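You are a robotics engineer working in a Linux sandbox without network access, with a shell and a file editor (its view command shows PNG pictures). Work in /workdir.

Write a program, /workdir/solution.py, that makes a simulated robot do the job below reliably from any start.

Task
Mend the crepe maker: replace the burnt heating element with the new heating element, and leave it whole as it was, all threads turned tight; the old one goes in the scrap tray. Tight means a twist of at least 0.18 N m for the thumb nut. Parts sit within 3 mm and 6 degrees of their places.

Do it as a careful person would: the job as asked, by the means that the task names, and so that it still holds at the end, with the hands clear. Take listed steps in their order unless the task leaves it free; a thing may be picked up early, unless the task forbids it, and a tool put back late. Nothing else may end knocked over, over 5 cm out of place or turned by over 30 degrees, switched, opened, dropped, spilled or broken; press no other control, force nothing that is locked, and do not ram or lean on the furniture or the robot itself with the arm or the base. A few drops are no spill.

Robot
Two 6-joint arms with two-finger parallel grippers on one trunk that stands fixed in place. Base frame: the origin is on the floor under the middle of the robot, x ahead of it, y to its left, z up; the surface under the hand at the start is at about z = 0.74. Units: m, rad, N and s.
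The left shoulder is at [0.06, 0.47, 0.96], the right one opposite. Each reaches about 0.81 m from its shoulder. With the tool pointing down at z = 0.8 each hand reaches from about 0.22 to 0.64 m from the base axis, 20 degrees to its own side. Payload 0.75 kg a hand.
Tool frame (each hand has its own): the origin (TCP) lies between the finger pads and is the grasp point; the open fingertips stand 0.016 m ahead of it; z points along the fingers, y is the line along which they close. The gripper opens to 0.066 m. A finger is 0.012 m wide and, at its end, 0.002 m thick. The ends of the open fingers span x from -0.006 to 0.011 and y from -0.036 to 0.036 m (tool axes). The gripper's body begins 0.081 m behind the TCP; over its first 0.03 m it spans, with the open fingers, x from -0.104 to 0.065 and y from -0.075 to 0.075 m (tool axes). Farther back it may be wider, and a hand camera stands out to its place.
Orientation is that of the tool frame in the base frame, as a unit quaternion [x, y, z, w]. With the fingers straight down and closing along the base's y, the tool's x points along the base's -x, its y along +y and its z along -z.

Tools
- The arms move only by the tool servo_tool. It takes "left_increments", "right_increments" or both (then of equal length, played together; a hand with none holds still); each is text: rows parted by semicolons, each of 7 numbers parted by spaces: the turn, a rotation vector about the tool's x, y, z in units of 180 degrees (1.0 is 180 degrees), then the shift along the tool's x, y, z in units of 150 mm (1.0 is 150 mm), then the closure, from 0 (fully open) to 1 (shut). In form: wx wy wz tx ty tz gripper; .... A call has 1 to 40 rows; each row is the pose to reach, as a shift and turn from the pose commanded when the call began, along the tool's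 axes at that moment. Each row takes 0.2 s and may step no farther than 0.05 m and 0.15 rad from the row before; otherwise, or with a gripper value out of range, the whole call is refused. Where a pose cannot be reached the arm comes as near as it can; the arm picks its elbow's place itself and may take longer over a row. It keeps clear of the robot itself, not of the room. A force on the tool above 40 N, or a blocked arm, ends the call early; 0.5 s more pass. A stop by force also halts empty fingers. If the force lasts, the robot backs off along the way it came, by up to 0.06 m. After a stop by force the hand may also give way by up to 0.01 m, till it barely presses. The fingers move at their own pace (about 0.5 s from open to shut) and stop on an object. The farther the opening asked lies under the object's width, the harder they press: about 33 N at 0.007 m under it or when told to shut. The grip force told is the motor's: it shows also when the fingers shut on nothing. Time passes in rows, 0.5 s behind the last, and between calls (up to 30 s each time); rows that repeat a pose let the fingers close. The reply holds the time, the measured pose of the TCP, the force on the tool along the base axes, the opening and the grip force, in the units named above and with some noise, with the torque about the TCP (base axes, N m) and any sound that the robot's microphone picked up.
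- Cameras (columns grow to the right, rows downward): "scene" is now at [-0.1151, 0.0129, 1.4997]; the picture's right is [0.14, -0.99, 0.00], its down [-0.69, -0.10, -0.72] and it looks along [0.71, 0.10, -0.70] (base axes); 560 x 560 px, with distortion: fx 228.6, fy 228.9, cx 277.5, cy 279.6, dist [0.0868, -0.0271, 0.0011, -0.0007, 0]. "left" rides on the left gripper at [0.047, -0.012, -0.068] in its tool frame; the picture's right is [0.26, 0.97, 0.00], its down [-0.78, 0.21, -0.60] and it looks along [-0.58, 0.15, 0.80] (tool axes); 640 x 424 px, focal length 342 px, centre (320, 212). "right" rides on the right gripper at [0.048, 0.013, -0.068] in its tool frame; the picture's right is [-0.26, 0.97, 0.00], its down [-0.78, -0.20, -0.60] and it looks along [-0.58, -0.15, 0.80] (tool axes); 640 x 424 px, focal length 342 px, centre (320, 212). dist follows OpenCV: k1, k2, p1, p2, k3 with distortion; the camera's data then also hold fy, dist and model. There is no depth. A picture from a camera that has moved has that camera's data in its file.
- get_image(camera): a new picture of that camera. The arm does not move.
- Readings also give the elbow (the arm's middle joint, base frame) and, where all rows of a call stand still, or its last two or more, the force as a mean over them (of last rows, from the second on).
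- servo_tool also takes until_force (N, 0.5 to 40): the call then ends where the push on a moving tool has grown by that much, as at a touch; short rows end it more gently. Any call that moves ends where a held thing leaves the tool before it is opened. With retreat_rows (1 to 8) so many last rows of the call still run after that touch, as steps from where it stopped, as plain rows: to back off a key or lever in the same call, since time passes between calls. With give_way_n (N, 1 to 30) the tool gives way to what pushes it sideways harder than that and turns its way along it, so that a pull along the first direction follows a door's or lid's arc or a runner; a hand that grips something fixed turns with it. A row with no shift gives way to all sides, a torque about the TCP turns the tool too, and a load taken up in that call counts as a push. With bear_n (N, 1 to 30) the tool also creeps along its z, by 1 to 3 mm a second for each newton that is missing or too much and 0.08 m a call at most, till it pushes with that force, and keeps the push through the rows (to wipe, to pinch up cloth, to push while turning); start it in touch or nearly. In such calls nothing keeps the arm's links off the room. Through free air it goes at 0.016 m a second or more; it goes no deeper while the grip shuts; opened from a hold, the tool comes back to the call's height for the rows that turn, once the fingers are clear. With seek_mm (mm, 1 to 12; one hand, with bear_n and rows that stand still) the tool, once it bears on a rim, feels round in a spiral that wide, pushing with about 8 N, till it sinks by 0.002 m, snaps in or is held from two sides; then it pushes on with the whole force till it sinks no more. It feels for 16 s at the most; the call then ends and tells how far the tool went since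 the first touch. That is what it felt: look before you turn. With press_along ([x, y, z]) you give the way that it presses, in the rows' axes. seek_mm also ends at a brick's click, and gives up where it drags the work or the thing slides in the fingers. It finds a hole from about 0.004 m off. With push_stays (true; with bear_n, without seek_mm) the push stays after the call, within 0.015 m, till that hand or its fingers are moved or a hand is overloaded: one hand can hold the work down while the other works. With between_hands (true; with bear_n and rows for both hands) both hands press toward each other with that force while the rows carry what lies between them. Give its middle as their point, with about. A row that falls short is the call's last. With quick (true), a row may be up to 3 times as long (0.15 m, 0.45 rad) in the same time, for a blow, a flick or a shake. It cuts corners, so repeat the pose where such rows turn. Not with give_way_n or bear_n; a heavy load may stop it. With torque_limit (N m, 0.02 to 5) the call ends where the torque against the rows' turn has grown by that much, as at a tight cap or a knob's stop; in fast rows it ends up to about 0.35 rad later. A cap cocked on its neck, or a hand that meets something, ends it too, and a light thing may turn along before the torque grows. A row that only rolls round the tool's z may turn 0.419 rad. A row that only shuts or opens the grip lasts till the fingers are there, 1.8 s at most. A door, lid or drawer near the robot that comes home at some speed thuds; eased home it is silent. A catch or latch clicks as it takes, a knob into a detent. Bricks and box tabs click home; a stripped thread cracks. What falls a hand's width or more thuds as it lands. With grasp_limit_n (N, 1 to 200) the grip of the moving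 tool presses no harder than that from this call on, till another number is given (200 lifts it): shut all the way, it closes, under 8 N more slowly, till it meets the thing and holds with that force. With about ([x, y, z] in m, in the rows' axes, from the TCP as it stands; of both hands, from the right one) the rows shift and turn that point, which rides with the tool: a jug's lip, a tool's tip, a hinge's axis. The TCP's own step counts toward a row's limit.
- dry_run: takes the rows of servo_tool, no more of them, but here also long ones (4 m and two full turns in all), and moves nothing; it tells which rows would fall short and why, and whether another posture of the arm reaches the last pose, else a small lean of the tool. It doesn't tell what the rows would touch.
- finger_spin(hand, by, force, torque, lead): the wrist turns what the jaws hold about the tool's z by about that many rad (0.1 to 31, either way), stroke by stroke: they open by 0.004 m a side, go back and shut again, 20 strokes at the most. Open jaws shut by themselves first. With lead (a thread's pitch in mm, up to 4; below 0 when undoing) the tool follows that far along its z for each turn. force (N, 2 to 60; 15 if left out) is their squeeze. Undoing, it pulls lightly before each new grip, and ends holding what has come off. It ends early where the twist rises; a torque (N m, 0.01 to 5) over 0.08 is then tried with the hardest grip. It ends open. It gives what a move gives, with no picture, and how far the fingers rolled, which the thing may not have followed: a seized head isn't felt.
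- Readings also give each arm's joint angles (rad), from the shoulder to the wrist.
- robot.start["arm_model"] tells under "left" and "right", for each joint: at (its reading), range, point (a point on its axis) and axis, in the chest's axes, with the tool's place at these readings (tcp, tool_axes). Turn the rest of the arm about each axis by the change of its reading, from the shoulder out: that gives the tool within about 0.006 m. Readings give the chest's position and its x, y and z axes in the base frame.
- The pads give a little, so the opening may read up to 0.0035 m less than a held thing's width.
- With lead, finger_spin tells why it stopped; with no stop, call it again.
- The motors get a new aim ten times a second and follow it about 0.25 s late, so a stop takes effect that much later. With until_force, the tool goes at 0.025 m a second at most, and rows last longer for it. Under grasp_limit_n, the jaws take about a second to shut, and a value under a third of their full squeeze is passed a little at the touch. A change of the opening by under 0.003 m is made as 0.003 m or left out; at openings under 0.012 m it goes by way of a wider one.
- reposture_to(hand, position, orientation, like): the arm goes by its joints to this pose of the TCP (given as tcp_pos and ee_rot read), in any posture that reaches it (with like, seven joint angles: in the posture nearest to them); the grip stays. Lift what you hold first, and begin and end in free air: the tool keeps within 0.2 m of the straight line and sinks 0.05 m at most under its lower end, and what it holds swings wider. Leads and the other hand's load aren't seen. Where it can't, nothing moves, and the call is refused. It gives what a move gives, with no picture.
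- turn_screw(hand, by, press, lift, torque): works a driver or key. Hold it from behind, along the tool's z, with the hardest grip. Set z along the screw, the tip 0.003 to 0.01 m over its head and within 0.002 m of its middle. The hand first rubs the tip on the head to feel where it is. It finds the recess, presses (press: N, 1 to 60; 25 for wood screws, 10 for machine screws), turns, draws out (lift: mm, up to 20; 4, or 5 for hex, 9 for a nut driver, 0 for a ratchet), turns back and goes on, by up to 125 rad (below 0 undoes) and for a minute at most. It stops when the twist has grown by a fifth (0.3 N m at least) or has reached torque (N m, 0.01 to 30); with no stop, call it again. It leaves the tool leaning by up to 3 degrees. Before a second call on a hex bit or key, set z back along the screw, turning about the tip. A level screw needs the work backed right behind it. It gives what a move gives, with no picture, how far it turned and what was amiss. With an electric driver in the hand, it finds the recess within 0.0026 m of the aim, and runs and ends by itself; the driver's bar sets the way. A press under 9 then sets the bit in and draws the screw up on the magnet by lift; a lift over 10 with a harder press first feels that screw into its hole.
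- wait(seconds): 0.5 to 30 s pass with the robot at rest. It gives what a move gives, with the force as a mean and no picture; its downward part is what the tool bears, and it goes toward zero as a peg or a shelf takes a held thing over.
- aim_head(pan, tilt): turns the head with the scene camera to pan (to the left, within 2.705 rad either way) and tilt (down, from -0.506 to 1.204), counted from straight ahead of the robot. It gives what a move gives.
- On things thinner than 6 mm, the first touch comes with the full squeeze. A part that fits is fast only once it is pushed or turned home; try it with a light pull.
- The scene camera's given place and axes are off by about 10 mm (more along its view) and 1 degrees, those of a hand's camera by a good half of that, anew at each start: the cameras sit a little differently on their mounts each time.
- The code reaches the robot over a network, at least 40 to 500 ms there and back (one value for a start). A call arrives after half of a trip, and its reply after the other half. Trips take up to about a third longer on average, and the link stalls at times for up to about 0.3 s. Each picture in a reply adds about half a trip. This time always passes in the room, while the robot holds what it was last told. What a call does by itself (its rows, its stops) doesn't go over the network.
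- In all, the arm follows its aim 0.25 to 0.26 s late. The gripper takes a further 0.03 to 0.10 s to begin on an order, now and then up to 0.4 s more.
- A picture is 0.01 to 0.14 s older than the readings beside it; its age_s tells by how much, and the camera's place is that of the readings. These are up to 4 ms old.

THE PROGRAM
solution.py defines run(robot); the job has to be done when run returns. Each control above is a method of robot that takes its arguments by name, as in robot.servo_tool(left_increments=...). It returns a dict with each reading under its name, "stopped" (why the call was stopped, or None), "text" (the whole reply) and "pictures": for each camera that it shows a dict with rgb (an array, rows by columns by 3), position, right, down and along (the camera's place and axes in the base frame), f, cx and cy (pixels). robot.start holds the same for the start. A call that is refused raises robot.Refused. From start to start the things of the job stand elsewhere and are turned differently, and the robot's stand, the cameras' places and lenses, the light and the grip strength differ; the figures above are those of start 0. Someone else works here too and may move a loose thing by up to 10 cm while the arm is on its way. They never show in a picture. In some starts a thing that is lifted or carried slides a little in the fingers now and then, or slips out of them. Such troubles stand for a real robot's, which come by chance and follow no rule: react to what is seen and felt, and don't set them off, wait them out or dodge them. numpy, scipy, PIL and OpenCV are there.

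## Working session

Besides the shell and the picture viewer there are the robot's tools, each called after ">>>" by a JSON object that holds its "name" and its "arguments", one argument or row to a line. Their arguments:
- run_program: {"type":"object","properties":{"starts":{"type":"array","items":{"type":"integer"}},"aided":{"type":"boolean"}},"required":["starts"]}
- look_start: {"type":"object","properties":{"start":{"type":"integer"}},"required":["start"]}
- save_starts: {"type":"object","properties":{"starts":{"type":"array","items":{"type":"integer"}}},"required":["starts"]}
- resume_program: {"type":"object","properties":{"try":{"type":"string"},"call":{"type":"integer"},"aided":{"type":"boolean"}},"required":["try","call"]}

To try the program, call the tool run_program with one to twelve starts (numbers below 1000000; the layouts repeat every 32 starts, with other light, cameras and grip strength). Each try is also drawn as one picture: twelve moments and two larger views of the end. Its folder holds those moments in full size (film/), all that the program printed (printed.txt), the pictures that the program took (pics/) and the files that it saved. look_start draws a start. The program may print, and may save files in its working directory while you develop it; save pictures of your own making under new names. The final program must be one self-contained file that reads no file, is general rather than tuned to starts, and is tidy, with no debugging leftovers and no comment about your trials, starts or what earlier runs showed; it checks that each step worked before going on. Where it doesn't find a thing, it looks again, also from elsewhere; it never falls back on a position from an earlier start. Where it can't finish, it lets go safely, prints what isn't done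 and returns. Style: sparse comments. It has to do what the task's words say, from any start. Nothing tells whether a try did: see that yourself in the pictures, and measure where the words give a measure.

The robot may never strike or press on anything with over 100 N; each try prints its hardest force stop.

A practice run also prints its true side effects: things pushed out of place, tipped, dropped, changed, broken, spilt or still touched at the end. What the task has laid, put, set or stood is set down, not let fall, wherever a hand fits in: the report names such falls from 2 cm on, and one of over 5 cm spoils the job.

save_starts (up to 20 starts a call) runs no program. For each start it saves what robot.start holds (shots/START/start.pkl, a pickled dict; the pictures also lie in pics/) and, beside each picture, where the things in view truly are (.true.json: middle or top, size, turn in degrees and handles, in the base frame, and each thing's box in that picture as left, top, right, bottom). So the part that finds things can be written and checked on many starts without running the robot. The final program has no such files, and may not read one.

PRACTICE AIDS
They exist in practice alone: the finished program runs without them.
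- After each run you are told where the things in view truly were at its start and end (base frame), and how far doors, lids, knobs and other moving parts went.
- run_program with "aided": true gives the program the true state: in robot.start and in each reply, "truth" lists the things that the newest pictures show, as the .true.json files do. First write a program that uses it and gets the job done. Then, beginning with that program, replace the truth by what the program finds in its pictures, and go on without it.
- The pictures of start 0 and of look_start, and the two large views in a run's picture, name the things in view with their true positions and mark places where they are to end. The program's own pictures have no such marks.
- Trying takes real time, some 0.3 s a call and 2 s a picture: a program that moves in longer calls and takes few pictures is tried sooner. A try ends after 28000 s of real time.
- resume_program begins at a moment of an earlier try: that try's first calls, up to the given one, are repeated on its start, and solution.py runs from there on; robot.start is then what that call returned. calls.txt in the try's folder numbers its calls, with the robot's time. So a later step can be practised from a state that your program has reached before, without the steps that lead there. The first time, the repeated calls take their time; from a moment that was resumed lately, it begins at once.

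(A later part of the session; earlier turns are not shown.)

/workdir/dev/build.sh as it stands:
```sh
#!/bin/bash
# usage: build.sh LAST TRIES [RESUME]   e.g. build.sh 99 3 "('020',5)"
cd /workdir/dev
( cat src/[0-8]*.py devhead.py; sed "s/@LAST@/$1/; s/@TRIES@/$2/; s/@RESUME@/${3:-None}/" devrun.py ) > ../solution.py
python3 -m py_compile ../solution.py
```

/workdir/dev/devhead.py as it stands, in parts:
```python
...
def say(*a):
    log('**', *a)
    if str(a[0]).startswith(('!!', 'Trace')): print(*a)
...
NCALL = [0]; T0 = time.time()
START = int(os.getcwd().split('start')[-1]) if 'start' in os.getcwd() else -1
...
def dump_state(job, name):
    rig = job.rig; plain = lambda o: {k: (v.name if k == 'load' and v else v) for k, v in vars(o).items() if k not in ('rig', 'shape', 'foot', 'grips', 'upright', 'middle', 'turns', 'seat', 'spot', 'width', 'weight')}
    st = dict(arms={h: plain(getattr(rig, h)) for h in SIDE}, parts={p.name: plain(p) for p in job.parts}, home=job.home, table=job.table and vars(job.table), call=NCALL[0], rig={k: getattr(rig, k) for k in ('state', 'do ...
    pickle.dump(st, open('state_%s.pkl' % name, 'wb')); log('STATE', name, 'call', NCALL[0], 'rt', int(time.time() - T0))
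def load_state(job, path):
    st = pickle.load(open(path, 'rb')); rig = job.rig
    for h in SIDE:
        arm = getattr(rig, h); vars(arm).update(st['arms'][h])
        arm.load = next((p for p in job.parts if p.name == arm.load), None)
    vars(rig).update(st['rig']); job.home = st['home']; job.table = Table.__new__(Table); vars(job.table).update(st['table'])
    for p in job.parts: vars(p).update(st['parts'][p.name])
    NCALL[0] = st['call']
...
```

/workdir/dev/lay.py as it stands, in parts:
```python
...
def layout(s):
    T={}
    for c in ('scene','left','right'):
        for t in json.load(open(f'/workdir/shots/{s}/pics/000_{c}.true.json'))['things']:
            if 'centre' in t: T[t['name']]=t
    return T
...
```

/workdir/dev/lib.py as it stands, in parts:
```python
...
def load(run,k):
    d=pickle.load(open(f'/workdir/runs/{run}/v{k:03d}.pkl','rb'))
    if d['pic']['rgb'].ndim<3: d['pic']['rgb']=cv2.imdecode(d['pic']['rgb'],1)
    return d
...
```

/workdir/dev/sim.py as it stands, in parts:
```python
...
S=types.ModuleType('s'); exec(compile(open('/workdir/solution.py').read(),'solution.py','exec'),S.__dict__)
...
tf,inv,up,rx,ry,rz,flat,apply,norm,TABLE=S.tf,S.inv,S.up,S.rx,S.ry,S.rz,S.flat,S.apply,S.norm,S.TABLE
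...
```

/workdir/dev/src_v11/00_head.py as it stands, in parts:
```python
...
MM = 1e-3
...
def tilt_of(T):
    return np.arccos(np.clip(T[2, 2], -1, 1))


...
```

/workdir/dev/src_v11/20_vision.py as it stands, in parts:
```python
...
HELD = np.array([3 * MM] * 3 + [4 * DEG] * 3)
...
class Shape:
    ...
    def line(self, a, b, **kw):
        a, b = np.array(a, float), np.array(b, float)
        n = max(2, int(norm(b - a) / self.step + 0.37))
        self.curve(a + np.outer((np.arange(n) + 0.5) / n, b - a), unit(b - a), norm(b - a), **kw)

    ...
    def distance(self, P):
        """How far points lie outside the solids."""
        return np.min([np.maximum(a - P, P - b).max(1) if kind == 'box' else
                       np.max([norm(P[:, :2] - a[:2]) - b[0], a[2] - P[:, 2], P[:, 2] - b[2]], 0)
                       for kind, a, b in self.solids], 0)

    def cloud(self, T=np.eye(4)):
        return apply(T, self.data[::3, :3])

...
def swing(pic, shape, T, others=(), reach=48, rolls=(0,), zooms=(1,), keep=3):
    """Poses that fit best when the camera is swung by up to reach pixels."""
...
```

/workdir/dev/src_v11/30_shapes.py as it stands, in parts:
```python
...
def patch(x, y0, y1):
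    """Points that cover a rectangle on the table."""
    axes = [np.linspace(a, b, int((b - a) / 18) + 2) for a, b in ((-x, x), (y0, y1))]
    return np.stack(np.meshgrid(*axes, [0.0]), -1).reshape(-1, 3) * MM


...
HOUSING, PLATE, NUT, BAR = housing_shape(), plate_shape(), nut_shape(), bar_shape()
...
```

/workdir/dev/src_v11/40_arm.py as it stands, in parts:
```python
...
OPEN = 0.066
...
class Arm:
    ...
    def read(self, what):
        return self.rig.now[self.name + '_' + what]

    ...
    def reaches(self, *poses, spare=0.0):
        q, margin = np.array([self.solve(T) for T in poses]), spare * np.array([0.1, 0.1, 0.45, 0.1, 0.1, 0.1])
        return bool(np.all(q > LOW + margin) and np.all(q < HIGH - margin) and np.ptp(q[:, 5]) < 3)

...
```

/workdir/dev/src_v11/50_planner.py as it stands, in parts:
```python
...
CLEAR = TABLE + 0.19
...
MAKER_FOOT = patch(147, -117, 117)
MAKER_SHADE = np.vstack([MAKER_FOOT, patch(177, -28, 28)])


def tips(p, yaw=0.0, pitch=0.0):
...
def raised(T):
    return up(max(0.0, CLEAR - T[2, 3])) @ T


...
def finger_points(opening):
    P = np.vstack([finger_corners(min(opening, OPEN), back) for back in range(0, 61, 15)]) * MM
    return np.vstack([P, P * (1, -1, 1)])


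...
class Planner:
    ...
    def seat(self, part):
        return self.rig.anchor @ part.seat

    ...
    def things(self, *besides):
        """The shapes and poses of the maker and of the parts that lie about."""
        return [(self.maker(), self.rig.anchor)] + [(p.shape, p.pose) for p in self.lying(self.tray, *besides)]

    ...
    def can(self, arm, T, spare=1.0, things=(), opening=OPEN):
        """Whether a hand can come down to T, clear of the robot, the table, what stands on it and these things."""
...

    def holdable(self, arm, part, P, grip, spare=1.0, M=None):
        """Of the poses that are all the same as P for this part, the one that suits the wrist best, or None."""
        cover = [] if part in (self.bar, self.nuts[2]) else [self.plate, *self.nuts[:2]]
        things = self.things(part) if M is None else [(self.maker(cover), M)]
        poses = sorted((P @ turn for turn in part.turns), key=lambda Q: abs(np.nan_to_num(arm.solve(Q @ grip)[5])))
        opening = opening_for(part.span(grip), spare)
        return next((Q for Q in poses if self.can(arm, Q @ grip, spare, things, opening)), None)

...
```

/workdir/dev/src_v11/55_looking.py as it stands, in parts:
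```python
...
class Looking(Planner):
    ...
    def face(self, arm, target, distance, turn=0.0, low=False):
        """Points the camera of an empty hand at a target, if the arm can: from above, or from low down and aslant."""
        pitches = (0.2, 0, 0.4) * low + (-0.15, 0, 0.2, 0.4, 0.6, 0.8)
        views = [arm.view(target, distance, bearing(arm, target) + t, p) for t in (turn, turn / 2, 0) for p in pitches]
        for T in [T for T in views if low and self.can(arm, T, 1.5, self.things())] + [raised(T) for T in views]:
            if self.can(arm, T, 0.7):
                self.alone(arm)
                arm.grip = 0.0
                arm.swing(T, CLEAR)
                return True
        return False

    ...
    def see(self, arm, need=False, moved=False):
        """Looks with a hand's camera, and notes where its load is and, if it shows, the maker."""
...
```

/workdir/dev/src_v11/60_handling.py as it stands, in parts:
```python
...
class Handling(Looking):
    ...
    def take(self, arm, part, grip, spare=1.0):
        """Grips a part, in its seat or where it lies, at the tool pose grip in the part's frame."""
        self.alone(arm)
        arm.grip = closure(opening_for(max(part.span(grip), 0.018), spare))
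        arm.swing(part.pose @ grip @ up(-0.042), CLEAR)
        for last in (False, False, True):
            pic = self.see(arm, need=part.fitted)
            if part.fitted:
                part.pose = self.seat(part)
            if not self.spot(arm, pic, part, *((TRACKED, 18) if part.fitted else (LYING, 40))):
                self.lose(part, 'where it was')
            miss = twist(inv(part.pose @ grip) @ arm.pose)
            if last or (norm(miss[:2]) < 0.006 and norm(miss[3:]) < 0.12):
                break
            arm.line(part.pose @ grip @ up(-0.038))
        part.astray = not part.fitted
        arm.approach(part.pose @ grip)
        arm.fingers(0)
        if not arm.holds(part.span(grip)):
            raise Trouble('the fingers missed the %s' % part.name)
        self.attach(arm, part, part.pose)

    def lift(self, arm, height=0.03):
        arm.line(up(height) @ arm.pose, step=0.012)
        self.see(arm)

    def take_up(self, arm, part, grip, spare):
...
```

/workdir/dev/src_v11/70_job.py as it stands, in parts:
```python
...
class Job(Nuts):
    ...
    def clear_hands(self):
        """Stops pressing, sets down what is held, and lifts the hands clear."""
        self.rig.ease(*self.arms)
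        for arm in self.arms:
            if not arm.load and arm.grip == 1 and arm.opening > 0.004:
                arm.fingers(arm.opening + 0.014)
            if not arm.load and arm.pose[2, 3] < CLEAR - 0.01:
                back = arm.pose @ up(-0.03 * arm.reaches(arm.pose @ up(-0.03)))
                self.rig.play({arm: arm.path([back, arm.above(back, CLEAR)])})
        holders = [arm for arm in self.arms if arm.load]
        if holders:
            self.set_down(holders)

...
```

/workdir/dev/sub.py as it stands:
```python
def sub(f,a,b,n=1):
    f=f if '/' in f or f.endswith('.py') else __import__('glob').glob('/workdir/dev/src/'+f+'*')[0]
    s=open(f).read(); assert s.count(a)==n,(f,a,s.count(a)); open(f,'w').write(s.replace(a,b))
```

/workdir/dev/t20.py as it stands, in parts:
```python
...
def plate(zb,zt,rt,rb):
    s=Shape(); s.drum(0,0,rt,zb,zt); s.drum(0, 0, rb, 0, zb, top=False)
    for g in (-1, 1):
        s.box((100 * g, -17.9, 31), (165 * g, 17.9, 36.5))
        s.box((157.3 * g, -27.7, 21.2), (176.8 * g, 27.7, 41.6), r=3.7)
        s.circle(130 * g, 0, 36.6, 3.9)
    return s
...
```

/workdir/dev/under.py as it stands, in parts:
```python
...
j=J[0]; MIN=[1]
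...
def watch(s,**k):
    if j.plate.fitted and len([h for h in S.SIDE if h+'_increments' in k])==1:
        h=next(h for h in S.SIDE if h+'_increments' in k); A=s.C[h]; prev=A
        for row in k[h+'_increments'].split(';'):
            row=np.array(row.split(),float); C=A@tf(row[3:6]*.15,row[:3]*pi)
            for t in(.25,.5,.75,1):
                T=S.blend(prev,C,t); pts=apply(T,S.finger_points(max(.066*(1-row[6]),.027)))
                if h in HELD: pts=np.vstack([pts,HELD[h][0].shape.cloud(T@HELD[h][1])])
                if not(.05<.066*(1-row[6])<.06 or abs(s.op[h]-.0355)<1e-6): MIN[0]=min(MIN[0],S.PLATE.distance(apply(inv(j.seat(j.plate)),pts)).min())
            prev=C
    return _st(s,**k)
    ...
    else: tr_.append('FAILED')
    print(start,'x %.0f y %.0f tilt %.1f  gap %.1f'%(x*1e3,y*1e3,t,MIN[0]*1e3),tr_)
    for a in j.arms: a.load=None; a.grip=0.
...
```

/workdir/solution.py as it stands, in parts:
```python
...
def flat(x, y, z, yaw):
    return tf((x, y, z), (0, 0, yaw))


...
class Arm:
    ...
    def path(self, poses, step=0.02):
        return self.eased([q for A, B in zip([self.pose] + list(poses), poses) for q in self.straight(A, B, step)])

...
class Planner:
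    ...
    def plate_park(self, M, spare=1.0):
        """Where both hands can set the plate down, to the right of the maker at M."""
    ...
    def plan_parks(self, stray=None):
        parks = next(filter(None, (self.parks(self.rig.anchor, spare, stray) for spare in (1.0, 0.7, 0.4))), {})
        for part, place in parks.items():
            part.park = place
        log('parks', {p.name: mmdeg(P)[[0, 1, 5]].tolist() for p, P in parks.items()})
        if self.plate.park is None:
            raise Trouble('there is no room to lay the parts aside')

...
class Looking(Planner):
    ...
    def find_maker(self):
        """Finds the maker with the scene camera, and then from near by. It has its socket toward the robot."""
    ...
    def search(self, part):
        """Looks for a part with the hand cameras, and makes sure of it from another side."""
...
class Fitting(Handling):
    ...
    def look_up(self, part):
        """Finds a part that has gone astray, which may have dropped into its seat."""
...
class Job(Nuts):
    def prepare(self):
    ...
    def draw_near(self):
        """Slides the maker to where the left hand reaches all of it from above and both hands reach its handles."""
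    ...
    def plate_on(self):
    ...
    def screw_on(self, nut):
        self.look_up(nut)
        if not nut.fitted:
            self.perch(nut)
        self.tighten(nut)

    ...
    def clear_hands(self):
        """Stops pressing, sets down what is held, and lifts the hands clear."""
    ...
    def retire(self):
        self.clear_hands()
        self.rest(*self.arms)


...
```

```bash
cd /workdir/dev; cat sub.py; python3 - <<'EOF'
from sub import sub
sub('50','''    def holdable(self, arm, part, P, grip''','''    def way_out(self, arm, T):
        """The pose nearest to T from which a hand and its load can rise past the handles of the fitted plate."""
        M, points = self.rig.anchor, finger_points(arm.opening if arm.load else OPEN * (1 - arm.grip))
        if arm.load:
            points = np.vstack([points, arm.load.shape.cloud(inv(arm.pose) @ arm.load_pose)])

        def under(P, margin):
            return (np.abs(apply(inv(M) @ P, points)) < HANDLE_SHADE + (margin, margin, 0)).all(1).any()

        if not (self.plate.fitted and under(T, 0.004)):
            return T
        shifts = (g * d * M[:3, k] for d in np.arange(0.01, 0.1, 0.005) for k in (0, 1) for g in (-1, 1))
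        poses = (tf(shift) @ T for shift in shifts)
        return next((P for P in poses if not under(P, 0.013) and arm.reaches(P, raised(P), spare=-0.3)), T)

    def holdable(self, arm, part, P, grip''')
sub('50','''MAKER_SHADE = np.vstack([MAKER_FOOT, patch(177, -28, 28)])
''','''MAKER_SHADE = np.vstack([MAKER_FOOT, patch(177, -28, 28)])
HANDLE_SHADE = np.array([177, 28, 88]) * MM
''')
sub('60','''        arm.swing(part.pose @ grip @ up(-0.042), CLEAR)
''','''        arm.swing(self.way_out(arm, part.pose @ grip @ up(-0.042)), CLEAR)
''')
sub('60','''        arm.line(up(height) @ arm.pose, step=0.012)
        self.see(arm)
''','''        arm.line(up(height) @ self.way_out(arm, arm.pose), step=0.012)
        self.see(arm)
''')
sub('70','''                back = arm.pose @ up(-0.03 * arm.reaches(arm.pose @ up(-0.03)))
''','''                back = self.way_out(arm, arm.pose @ up(-0.03 * arm.reaches(arm.pose @ up(-0.03))))
''')
EOF
./build.sh 13 6; export OMP_NUM_THREADS=1; for s in 218 197 203 211; do echo $s; done | xargs -P2 -L1 bash -c 'TAG=$0 N=16 STATE=$(ls /workdir/runs/020_start$0/state_1.pkl) POST=/workdir/dev/under.py timeout 270 python3 sim.py $(($0%32)) > /tmp/u$0.txt 2>&1'; cat /tmp/u*.txt
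```

```text
def sub(f,a,b,n=1):
    f=f if '/' in f or f.endswith('.py') else __import__('glob').glob('/workdir/dev/src/'+f+'*')[0]
    s=open(f).read(); assert s.count(a)==n,(f,a,s.count(a)); open(f,'w').write(s.replace(a,b))
end 327 514.6999999999999 6
5 left out: ['left thumb nut', 'right thumb nut'] 515 s [327] [126] 0 drops cpu 7 gap 25 call 34
5 x -187 y 33 tilt 0.0  gap -0.2 ['the left thumb nut is out of reach']
5 x -177 y -6 tilt 0.0  gap 11.8 []
5 x -172 y -32 tilt 0.0  gap 20.5 []
5 x -172 y 27 tilt 1.6  gap 6.8 []
5 x -188 y -37 tilt 3.1  gap 22.8 []
5 x -178 y -23 tilt 3.1  gap 19.9 []
5 x -169 y 13 tilt 1.6  gap 7.6 []
5 x -174 y 27 tilt 0.0  gap -0.2 ['the left thumb nut is out of reach']
5 x -188 y 44 tilt 1.6  gap -0.2 ['the left thumb nut is out of reach']
5 x -178 y -2 tilt 1.6  gap 14.2 []
5 x -180 y 39 tilt 1.6  gap -0.2 ['the left thumb nut is out of reach']
5 x -167 y -9 tilt 3.1  gap 12.7 []
5 x -177 y -22 tilt 0.8  gap 15.9 []
5 x -171 y -5 tilt 0.8  gap 10.1 []
5 x -188 y 35 tilt 0.0  gap -0.2 ['the left thumb nut is out of reach']
5 x -186 y -15 tilt 0.8  gap 19.4 []
end 333 542.1999999999999 7
11 left out: ['left thumb nut', 'right thumb nut'] 542 s [333] [129] 0 drops cpu 7 gap 53 call 54
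11 x -185 y 33 tilt 3.1  gap 15.7 []
11 x -175 y -32 tilt 0.0  gap 15.8 []
11 x -169 y -42 tilt 0.0  gap 16.2 []
11 x -182 y -14 tilt 0.0  gap 19.4 []
11 x -175 y 17 tilt 3.1  gap 5.0 []
11 x -172 y -37 tilt 0.0  gap 16.3 []
11 x -176 y -34 tilt 1.6  gap 10.3 []
11 x -164 y 27 tilt 1.6  gap 14.8 []
11 x -183 y -1 tilt 0.0  gap 19.8 []
11 x -189 y 40 tilt 3.1  gap 18.8 []
11 x -164 y -39 tilt 0.8  gap 12.0 []
11 x -181 y 17 tilt 0.8  gap 1.5 []
11 x -167 y -5 tilt 0.8  gap 15.2 []
11 x -167 y 45 tilt 1.6  gap 13.8 []
11 x -187 y 12 tilt 0.0  gap 13.6 []
11 x -169 y -42 tilt 0.0  gap 15.9 []
end 326 528.2999999999997 6
19 left out: ['left thumb nut', 'right thumb nut'] 528 s [326] [129] 0 drops cpu 6 gap 28 call 222
19 x -189 y -12 tilt 0.0  gap 17.6 []
19 x -177 y 16 tilt 1.6  gap 3.9 []
19 x -175 y -33 tilt 1.6  gap 17.5 []
19 x -164 y 1 tilt 3.1  gap 11.6 []
19 x -182 y -5 tilt 0.8  gap 17.0 []
19 x -180 y -36 tilt 0.8  gap 18.2 []
19 x -178 y -44 tilt 3.1  gap 21.2 []
19 x -188 y -25 tilt 0.8  gap 21.5 []
19 x -173 y 34 tilt 3.1  gap 6.9 []
19 x -171 y -0 tilt 3.1  gap 7.5 []
19 x -190 y 19 tilt 1.6  gap 5.6 []
19 x -184 y 33 tilt 0.0  gap 16.1 []
19 x -182 y -40 tilt 1.6  gap 14.5 []
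19 x -165 y 15 tilt 0.0  gap 11.0 []
19 x -168 y -31 tilt 0.0  gap 13.0 []
19 x -185 y -11 tilt 1.6  gap 10.1 []
end 321 525.3 21
26 left out: ['left thumb nut', 'right thumb nut'] 525 s [321] [126] 0 drops cpu 22 gap 17 call 45
26 x -169 y 10 tilt 0.0  gap 11.6 []
26 x -180 y 16 tilt 0.0  gap 2.7 []
26 x -180 y -3 tilt 0.0  gap 14.3 []
26 x -171 y -20 tilt 0.0  gap 12.6 []
26 x -183 y 16 tilt 0.0  gap 17.2 []
26 x -190 y 11 tilt 0.8  gap 15.9 []
26 x -186 y -45 tilt 0.0  gap 3.2 []
26 x -173 y 21 tilt 0.0  gap 9.5 []
26 x -169 y -1 tilt 3.1  gap 12.3 []
26 x -180 y 39 tilt 3.1  gap 11.4 []
26 x -170 y 35 tilt 0.0  gap 16.1 []
26 x -174 y 11 tilt 0.0  gap 13.9 []
26 x -189 y 38 tilt 0.0  gap 18.8 []
26 x -190 y 37 tilt 0.0  gap 19.5 []
26 x -177 y -20 tilt 0.0  gap 11.7 []
26 x -171 y -12 tilt 0.0  gap 11.9 []
```

```bash
cd /workdir/dev; python3 - <<'EOF'
from sub import sub
sub('under.py','''if not(.05<.066*(1-row[6])<.06 or abs(s.op[h]-.0355)<1e-6): MIN[0]=min(MIN[0],S.PLATE.distance(apply(inv(j.seat(j.plate)),pts)).min())''',
'''if apply(T,S.PAD)[2]<TABLE+.085 or h in HELD or 'tow' not in [f.name for f in __import__('traceback').extract_stack()]:
                    Q=apply(inv(j.seat(j.plate)),pts); d=S.PLATE.distance(Q)
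                    if d.min()<MIN[0]: MIN[:]=d.min(),[f.name for f in __import__('traceback').extract_stack()][-6:-3],np.round((Q[d.argmin()]+(0,0,.0725))*1e3),h in HELD,round(S.tilt_of(T),2)''')
sub('under.py','''t,MIN[0]*1e3),tr_)''','''t,MIN[0]*1e3),tr_,MIN[1:] if MIN[0]<.008 else '')''')
sub('50','under(T, 0.004)','under(T, 0.008)'); sub('50','under(P, 0.013)','under(P, 0.015)')
EOF
./build.sh 13 6; export OMP_NUM_THREADS=1; for s in 218 197 203 211 199 222; do echo $s; done | xargs -P2 -L1 bash -c 'TAG=$0 N=24 STATE=$(ls /workdir/runs/020_start$0/state_1.pkl) POST=/workdir/dev/under.py timeout 180 python3 sim.py $(($0%32)) > /tmp/u$0.txt 2>&1'; cat /tmp/u*.txt | grep -c gap; cat /tmp/u*.txt | grep -vE "\[\] $"
```

```text
150
end 327 514.6999999999999 7
5 left out: ['left thumb nut', 'right thumb nut'] 515 s [327] [126] 0 drops cpu 7 gap 25 call 34
5 x -187 y 33 tilt 0.0  gap 30.0 ['the left thumb nut is out of reach'] 
5 x -172 y 27 tilt 1.6  gap 7.1 [] [['line', 'move', 'play'], array([-182.,  -29.,   88.]), False, np.float64(2.41)]
5 x -169 y 13 tilt 1.6  gap 7.6 [] [['line', 'move', 'play'], array([-183.,  -31.,   88.]), False, np.float64(2.44)]
5 x -174 y 27 tilt 0.0  gap 37.4 ['the left thumb nut is out of reach'] 
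5 x -188 y 44 tilt 1.6  gap 30.9 ['the left thumb nut is out of reach'] 
5 x -180 y 39 tilt 1.6  gap 37.9 ['the left thumb nut is out of reach'] 
5 x -164 y 3 tilt 0.8  gap 6.8 [] [['line', 'move', 'play'], array([-182.,  -25.,   88.]), False, np.float64(2.44)]
end 336 535.6999999999998 14
7 left out: ['left thumb nut', 'right thumb nut'] 536 s [336] [131] 0 drops cpu 14 gap 110 call 44
7 x -180 y 26 tilt 3.1  gap 7.4 [] [['swing', 'move', 'play'], array([-156.,   34.,   91.]), False, np.float64(2.99)]
7 x -177 y 36 tilt 1.6  gap 7.6 [] [['swing', 'move', 'play'], array([-183.,   20.,   92.]), False, np.float64(2.99)]
end 333 542.1999999999999 6
11 left out: ['left thumb nut', 'right thumb nut'] 542 s [333] [129] 0 drops cpu 7 gap 53 call 54
11 x -175 y 17 tilt 3.1  gap 5.0 [] [['swing', 'move', 'play'], array([-154.,   30.,  116.]), False, np.float64(3.0)]
11 x -181 y 17 tilt 0.8  gap 1.5 [] [['swing', 'move', 'play'], array([-157.,   27.,  107.]), False, np.float64(2.99)]
11 x -173 y 21 tilt 0.0  gap 5.5 [] [['swing', 'move', 'play'], array([-181.,    2.,   91.]), False, np.float64(2.99)]
end 326 528.2999999999997 5
19 left out: ['left thumb nut', 'right thumb nut'] 528 s [326] [129] 0 drops cpu 6 gap 28 call 222
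19 x -177 y 16 tilt 1.6  gap 3.9 [] [['swing', 'move', 'play'], array([-155.,   28.,  114.]), False, np.float64(3.0)]
19 x -173 y 34 tilt 3.1  gap 6.9 [] [['swing', 'move', 'play'], array([-182.,   16.,   93.]), False, np.float64(3.0)]
end 321 525.3 24
26 left out: ['left thumb nut', 'right thumb nut'] 525 s [321] [126] 0 drops cpu 24 gap 17 call 45
26 x -180 y 16 tilt 0.0  gap 2.7 [] [['swing', 'move', 'play'], array([-156.,   28.,   97.]), False, np.float64(2.99)]
end 322 518.4000000000001 6
30 left out: ['left thumb nut', 'right thumb nut'] 518 s [322] [124] 0 drops cpu 6 gap 42 call 26
```

```bash
cd /workdir/dev; python3 - <<'EOF'
from sub import sub
import re,glob
f=glob.glob('src/50*')[0]; s=open(f).read()
a=s.index('    def way_out'); b=s.index('    def holdable')
s=s[:a]+'''    def under_handle(self, T, points, margin=0.008):
        """Whether any of these points of a hand at T would meet a handle of the fitted plate on its way up."""
        inside = np.abs(apply(inv(self.rig.anchor) @ T, points)) < HANDLE_SHADE + (margin, margin, 0)
        return self.plate.fitted and inside.all(1).any()

    def way_out(self, arm, T):
        """The pose nearest to T from which a hand and its load can rise past the handles."""
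        points = finger_points(arm.opening if arm.load else OPEN * (1 - arm.grip))
        if arm.load:
            points = np.vstack([points, arm.load.shape.cloud(inv(arm.pose) @ arm.load_pose)])
        if not self.under_handle(T, points):
            return T
        ways = [g * axis for axis in self.rig.anchor[:3, :2].T for g in (-1, 1)]
        poses = (tf(length * way) @ T for length in np.arange(0.01, 0.1, 0.005) for way in ways)
        return next((P for P in poses if not self.under_handle(P, points, 0.015)
                     and arm.reaches(P, raised(P), spare=-0.3)), T)

'''+s[b:]
open(f,'w').write(s)
sub('55','''        for T in [T for T in views if low and self.can(arm, T, 1.5, self.things())] + [raised(T) for T in views]:
''','''        close = [T for T in views if low and self.can(arm, T, 1.5, self.things())
                 and not self.under_handle(T, finger_points(OPEN), 0.015)]
        for T in close + [raised(T) for T in views]:
''')
EOF
./build.sh 13 6; export OMP_NUM_THREADS=1; for s in 218 197 203 211 199 222 202 204; do echo $s; done | xargs -P2 -L1 bash -c 'TAG=$0 N=24 STATE=$(ls /workdir/runs/020_start$0/state_1.pkl) POST=/workdir/dev/under.py timeout 130 python3 sim.py $(($0%32)) > /tmp/u$0.txt 2>&1'; cat /tmp/u*.txt | grep -c gap; cat /tmp/u*.txt | grep -vE "\[\] $"
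```

```text
200
end 327 514.6999999999999 6
5 left out: ['left thumb nut', 'right thumb nut'] 515 s [327] [126] 0 drops cpu 7 gap 25 call 34
5 x -187 y 33 tilt 0.0  gap 30.0 ['the left thumb nut is out of reach'] 
5 x -172 y 27 tilt 1.6  gap 7.1 [] [['line', 'move', 'play'], array([-182.,  -29.,   88.]), False, np.float64(2.41)]
5 x -169 y 13 tilt 1.6  gap 7.6 [] [['line', 'move', 'play'], array([-183.,  -31.,   88.]), False, np.float64(2.44)]
5 x -174 y 27 tilt 0.0  gap 37.4 ['the left thumb nut is out of reach'] 
5 x -188 y 44 tilt 1.6  gap 30.9 ['the left thumb nut is out of reach'] 
5 x -180 y 39 tilt 1.6  gap 37.9 ['the left thumb nut is out of reach'] 
5 x -164 y 3 tilt 0.8  gap 6.8 [] [['line', 'move', 'play'], array([-182.,  -25.,   88.]), False, np.float64(2.44)]
end 336 535.6999999999998 16
7 left out: ['left thumb nut', 'right thumb nut'] 536 s [336] [131] 0 drops cpu 16 gap 110 call 44
7 x -177 y 36 tilt 1.6  gap 7.6 [] [['swing', 'move', 'play'], array([-183.,   20.,   92.]), False, np.float64(2.99)]
end 342 571.3999999999996 7
10 left out: ['left thumb nut', 'right thumb nut'] 571 s [342] [132] 0 drops cpu 7 gap 15 call 52
end 333 542.1999999999999 7
11 left out: ['left thumb nut', 'right thumb nut'] 542 s [333] [129] 0 drops cpu 8 gap 53 call 54
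end 331 524.8 6
12 left out: ['left thumb nut', 'right thumb nut'] 525 s [331] [131] 0 drops cpu 7 gap 42 call 37
end 326 528.2999999999997 6
19 left out: ['left thumb nut', 'right thumb nut'] 528 s [326] [129] 0 drops cpu 6 gap 28 call 222
end 321 525.3 23
26 left out: ['left thumb nut', 'right thumb nut'] 525 s [321] [126] 0 drops cpu 23 gap 17 call 45
end 322 518.4000000000001 6
30 left out: ['left thumb nut', 'right thumb nut'] 518 s [322] [124] 0 drops cpu 7 gap 42 call 26
```

```bash
cd /workdir/dev; python3 - <<'EOF'
from sub import sub
sub('70','''        if self.maker_missed:
            self.find_maker()
            if self.plate.fitted and self.old.fitted:
                self.draw_near()
''','''        if self.maker_missed:
            self.find_maker_again()
            if self.plate.fitted and self.old.fitted:
                self.draw_near()
''')
sub('70','''    def recover(self):
''','''    def find_maker_again(self):
        """A maker that is nowhere to be seen whole has lost its plate, if no nut held that."""
        rig, plate = self.rig, self.plate
        known = rig.anchor, rig.state, rig.doubt.copy(), self.table
        try:
            self.find_maker()
        except Trouble:
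            if not plate.fitted or any(nut.fitted for nut in self.nuts[:2]):
                raise
            rig.anchor, rig.state, rig.doubt, self.table = known
            plate.pose, plate.fitted, plate.astray, self.maker_missed = self.seat(plate), False, True, False

    def recover(self):
''')
sub('70','''    def screw_on(self, nut):
        self.look_up(nut)
''','''    def screw_on(self, nut):
        if nut in self.nuts[:2] and not self.plate.fitted:
            self.plate_on()
        self.look_up(nut)
''')
sub('90','tries=6','tries=8')
EOF
cat > dev333.py <<'EOF'


MODE = '@MODE@'
def run(robot):
    import traceback, glob
    job = Job(robot); rig = job.rig
    steps = job.steps() + [("retire", job.retire)]
    if MODE == 'a':
        job.old.fitted, job.new.fitted, job.nuts[0].fitted, job.nuts[1].fitted = False, True, False, False
        job.clear_hands()
        survey = job.survey; job.survey = lambda *p: survey(job.old, job.tray); job.prepare(); job.survey = survey
        M = rig.anchor; job.home = flat(@HOME@)
        job.nuts[0].pose, job.nuts[1].pose = M @ tf((-0.17, 0, 0)), M @ tf((-0.36, 0.03, 0))
        job.nuts[0].astray = job.nuts[1].astray = True
        job.plate.pose, job.plate.park = job.seat(job.plate), job.plate_park(M, 0.7)
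        job.search(job.nuts[1]); job.search(job.old)
        job.old.park, job.nuts[1].park, job.new.park, job.bar.park, job.nuts[2].park = job.old.pose, job.nuts[1].pose, job.old.pose, job.old.pose, job.old.pose
        job.plan_parks()
        dump_state(job, 'a'); last = 14
    else:
        aims = {a: (a.aim, a.grip) for a in job.arms}
        load_state(job, sorted(glob.glob('/workdir/runs/*_start333*/state_a.pkl'))[-1]); last = 99
        for a in job.arms: a.aim, a.grip = aims[a]
        job.nuts[0].pose, job.maker_missed = rig.anchor @ tf((-0.22, 0, 0)), True
    for k in range(13, min(last, len(steps))):
        name, step = steps[k]
        for attempt in range(8):
            try:
                if attempt or (MODE == 'b' and k == 13): job.recover()
                step(); break
            except (Trouble, robot.Refused) as t:
                say('!! %s: %s (call %d)' % (name, t, NCALL[0]))
            except Exception:
                say(traceback.format_exc()); return
        else:
            job.retire(); return
    job.retire()
    print('end', NCALL[0], rig.now['clock'], int(time.time() - T0))
EOF
python3 - <<'EOF'
import sys; sys.path.insert(0,'/workdir/dev')
from lay import layout
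L=layout(13)['crepe maker housing']; print(L)
import numpy as np
open('/tmp/home.txt','w').write('%.4f, %.4f, TABLE, %.4f'%(*L['centre'][:2],np.radians(L['yaw'])))
EOF
cat > b333.sh <<'EOF'
#!/bin/bash
cd /workdir/dev
( cat src/[0-8]*.py; sed 's/^START = .*/START = 333/' devhead.py; sed "s/@MODE@/$1/; s/@HOME@/$(cat /tmp/home.txt)/" dev333.py ) > ../solution.py
python3 -m py_compile ../solution.py
EOF
chmod +x b333.sh; ./b333.sh a; cat /tmp/home.txt
```

```text
{'name': 'crepe maker housing', 'centre': [0.427, 0.055, 0.801], 'size': [0.3, 0.24, 0.123], 'yaw': -71.0, 'tilt': 0, 'foot_top_z': [0.74, 0.863], 'box': [346, 0, 520, 251]}
0.4270, 0.0550, TABLE, -1.2392
```

>>> {"name": "resume_program", "arguments": {
  "try": "030_start333",
  "call": 473,
  "aided": false
}}

```text
start 333: the program ran to its end; ended at 1567 s after 227 calls; force stops 0; side effects: none; picture: runs/031_start333/film.png
truly, at the start (base frame, m): crepe maker housing middle [0.427, 0.055, 0.801], turned -71.0 degrees; heating element middle [0.367, -0.446, 0.752], turned 107.0 degrees; crepe plate middle [0.427, 0.055, 0.834], turned -71.0 degrees; thumb nut middle [0.385, 0.178, 0.858], turned -71.0 degrees; thumb nut middle [0.47, -0.068, 0.858], turned -71.0 degrees; maker scrap top [0.6, -0.37, 0.744], turned -90.0 degrees; scrap tray middle [0.6, -0.37, 0.751], turned -90.0 degrees; leaflet middle [0.712, 0.087, 0.873], turned -92.0 degrees
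truly, at the end (base frame, m): crepe maker housing middle [0.341, 0.177, 0.801], turned -88.0 degrees; crepe plate middle [0.341, 0.177, 0.834], turned -88.0 degrees; thumb nut middle [0.368, 0.439, 0.749], turned -179.0 degrees; thumb nut middle [0.337, 0.307, 0.858], turned 145.0 degrees; burnt heating element middle [0.551, 0.352, 0.752], turned 134.0 degrees; maker scrap top [0.6, -0.37, 0.744], turned -90.0 degrees
!! screw the left thumb nut tight: a move was cut short (out of reach) (call 92)
!! screw the left thumb nut tight: the left thumb nut is not where it was (call 124)
!! screw the left thumb nut tight: the left thumb nut has slipped out of the fingers (call 139)
end 227 1567.1 5919
```

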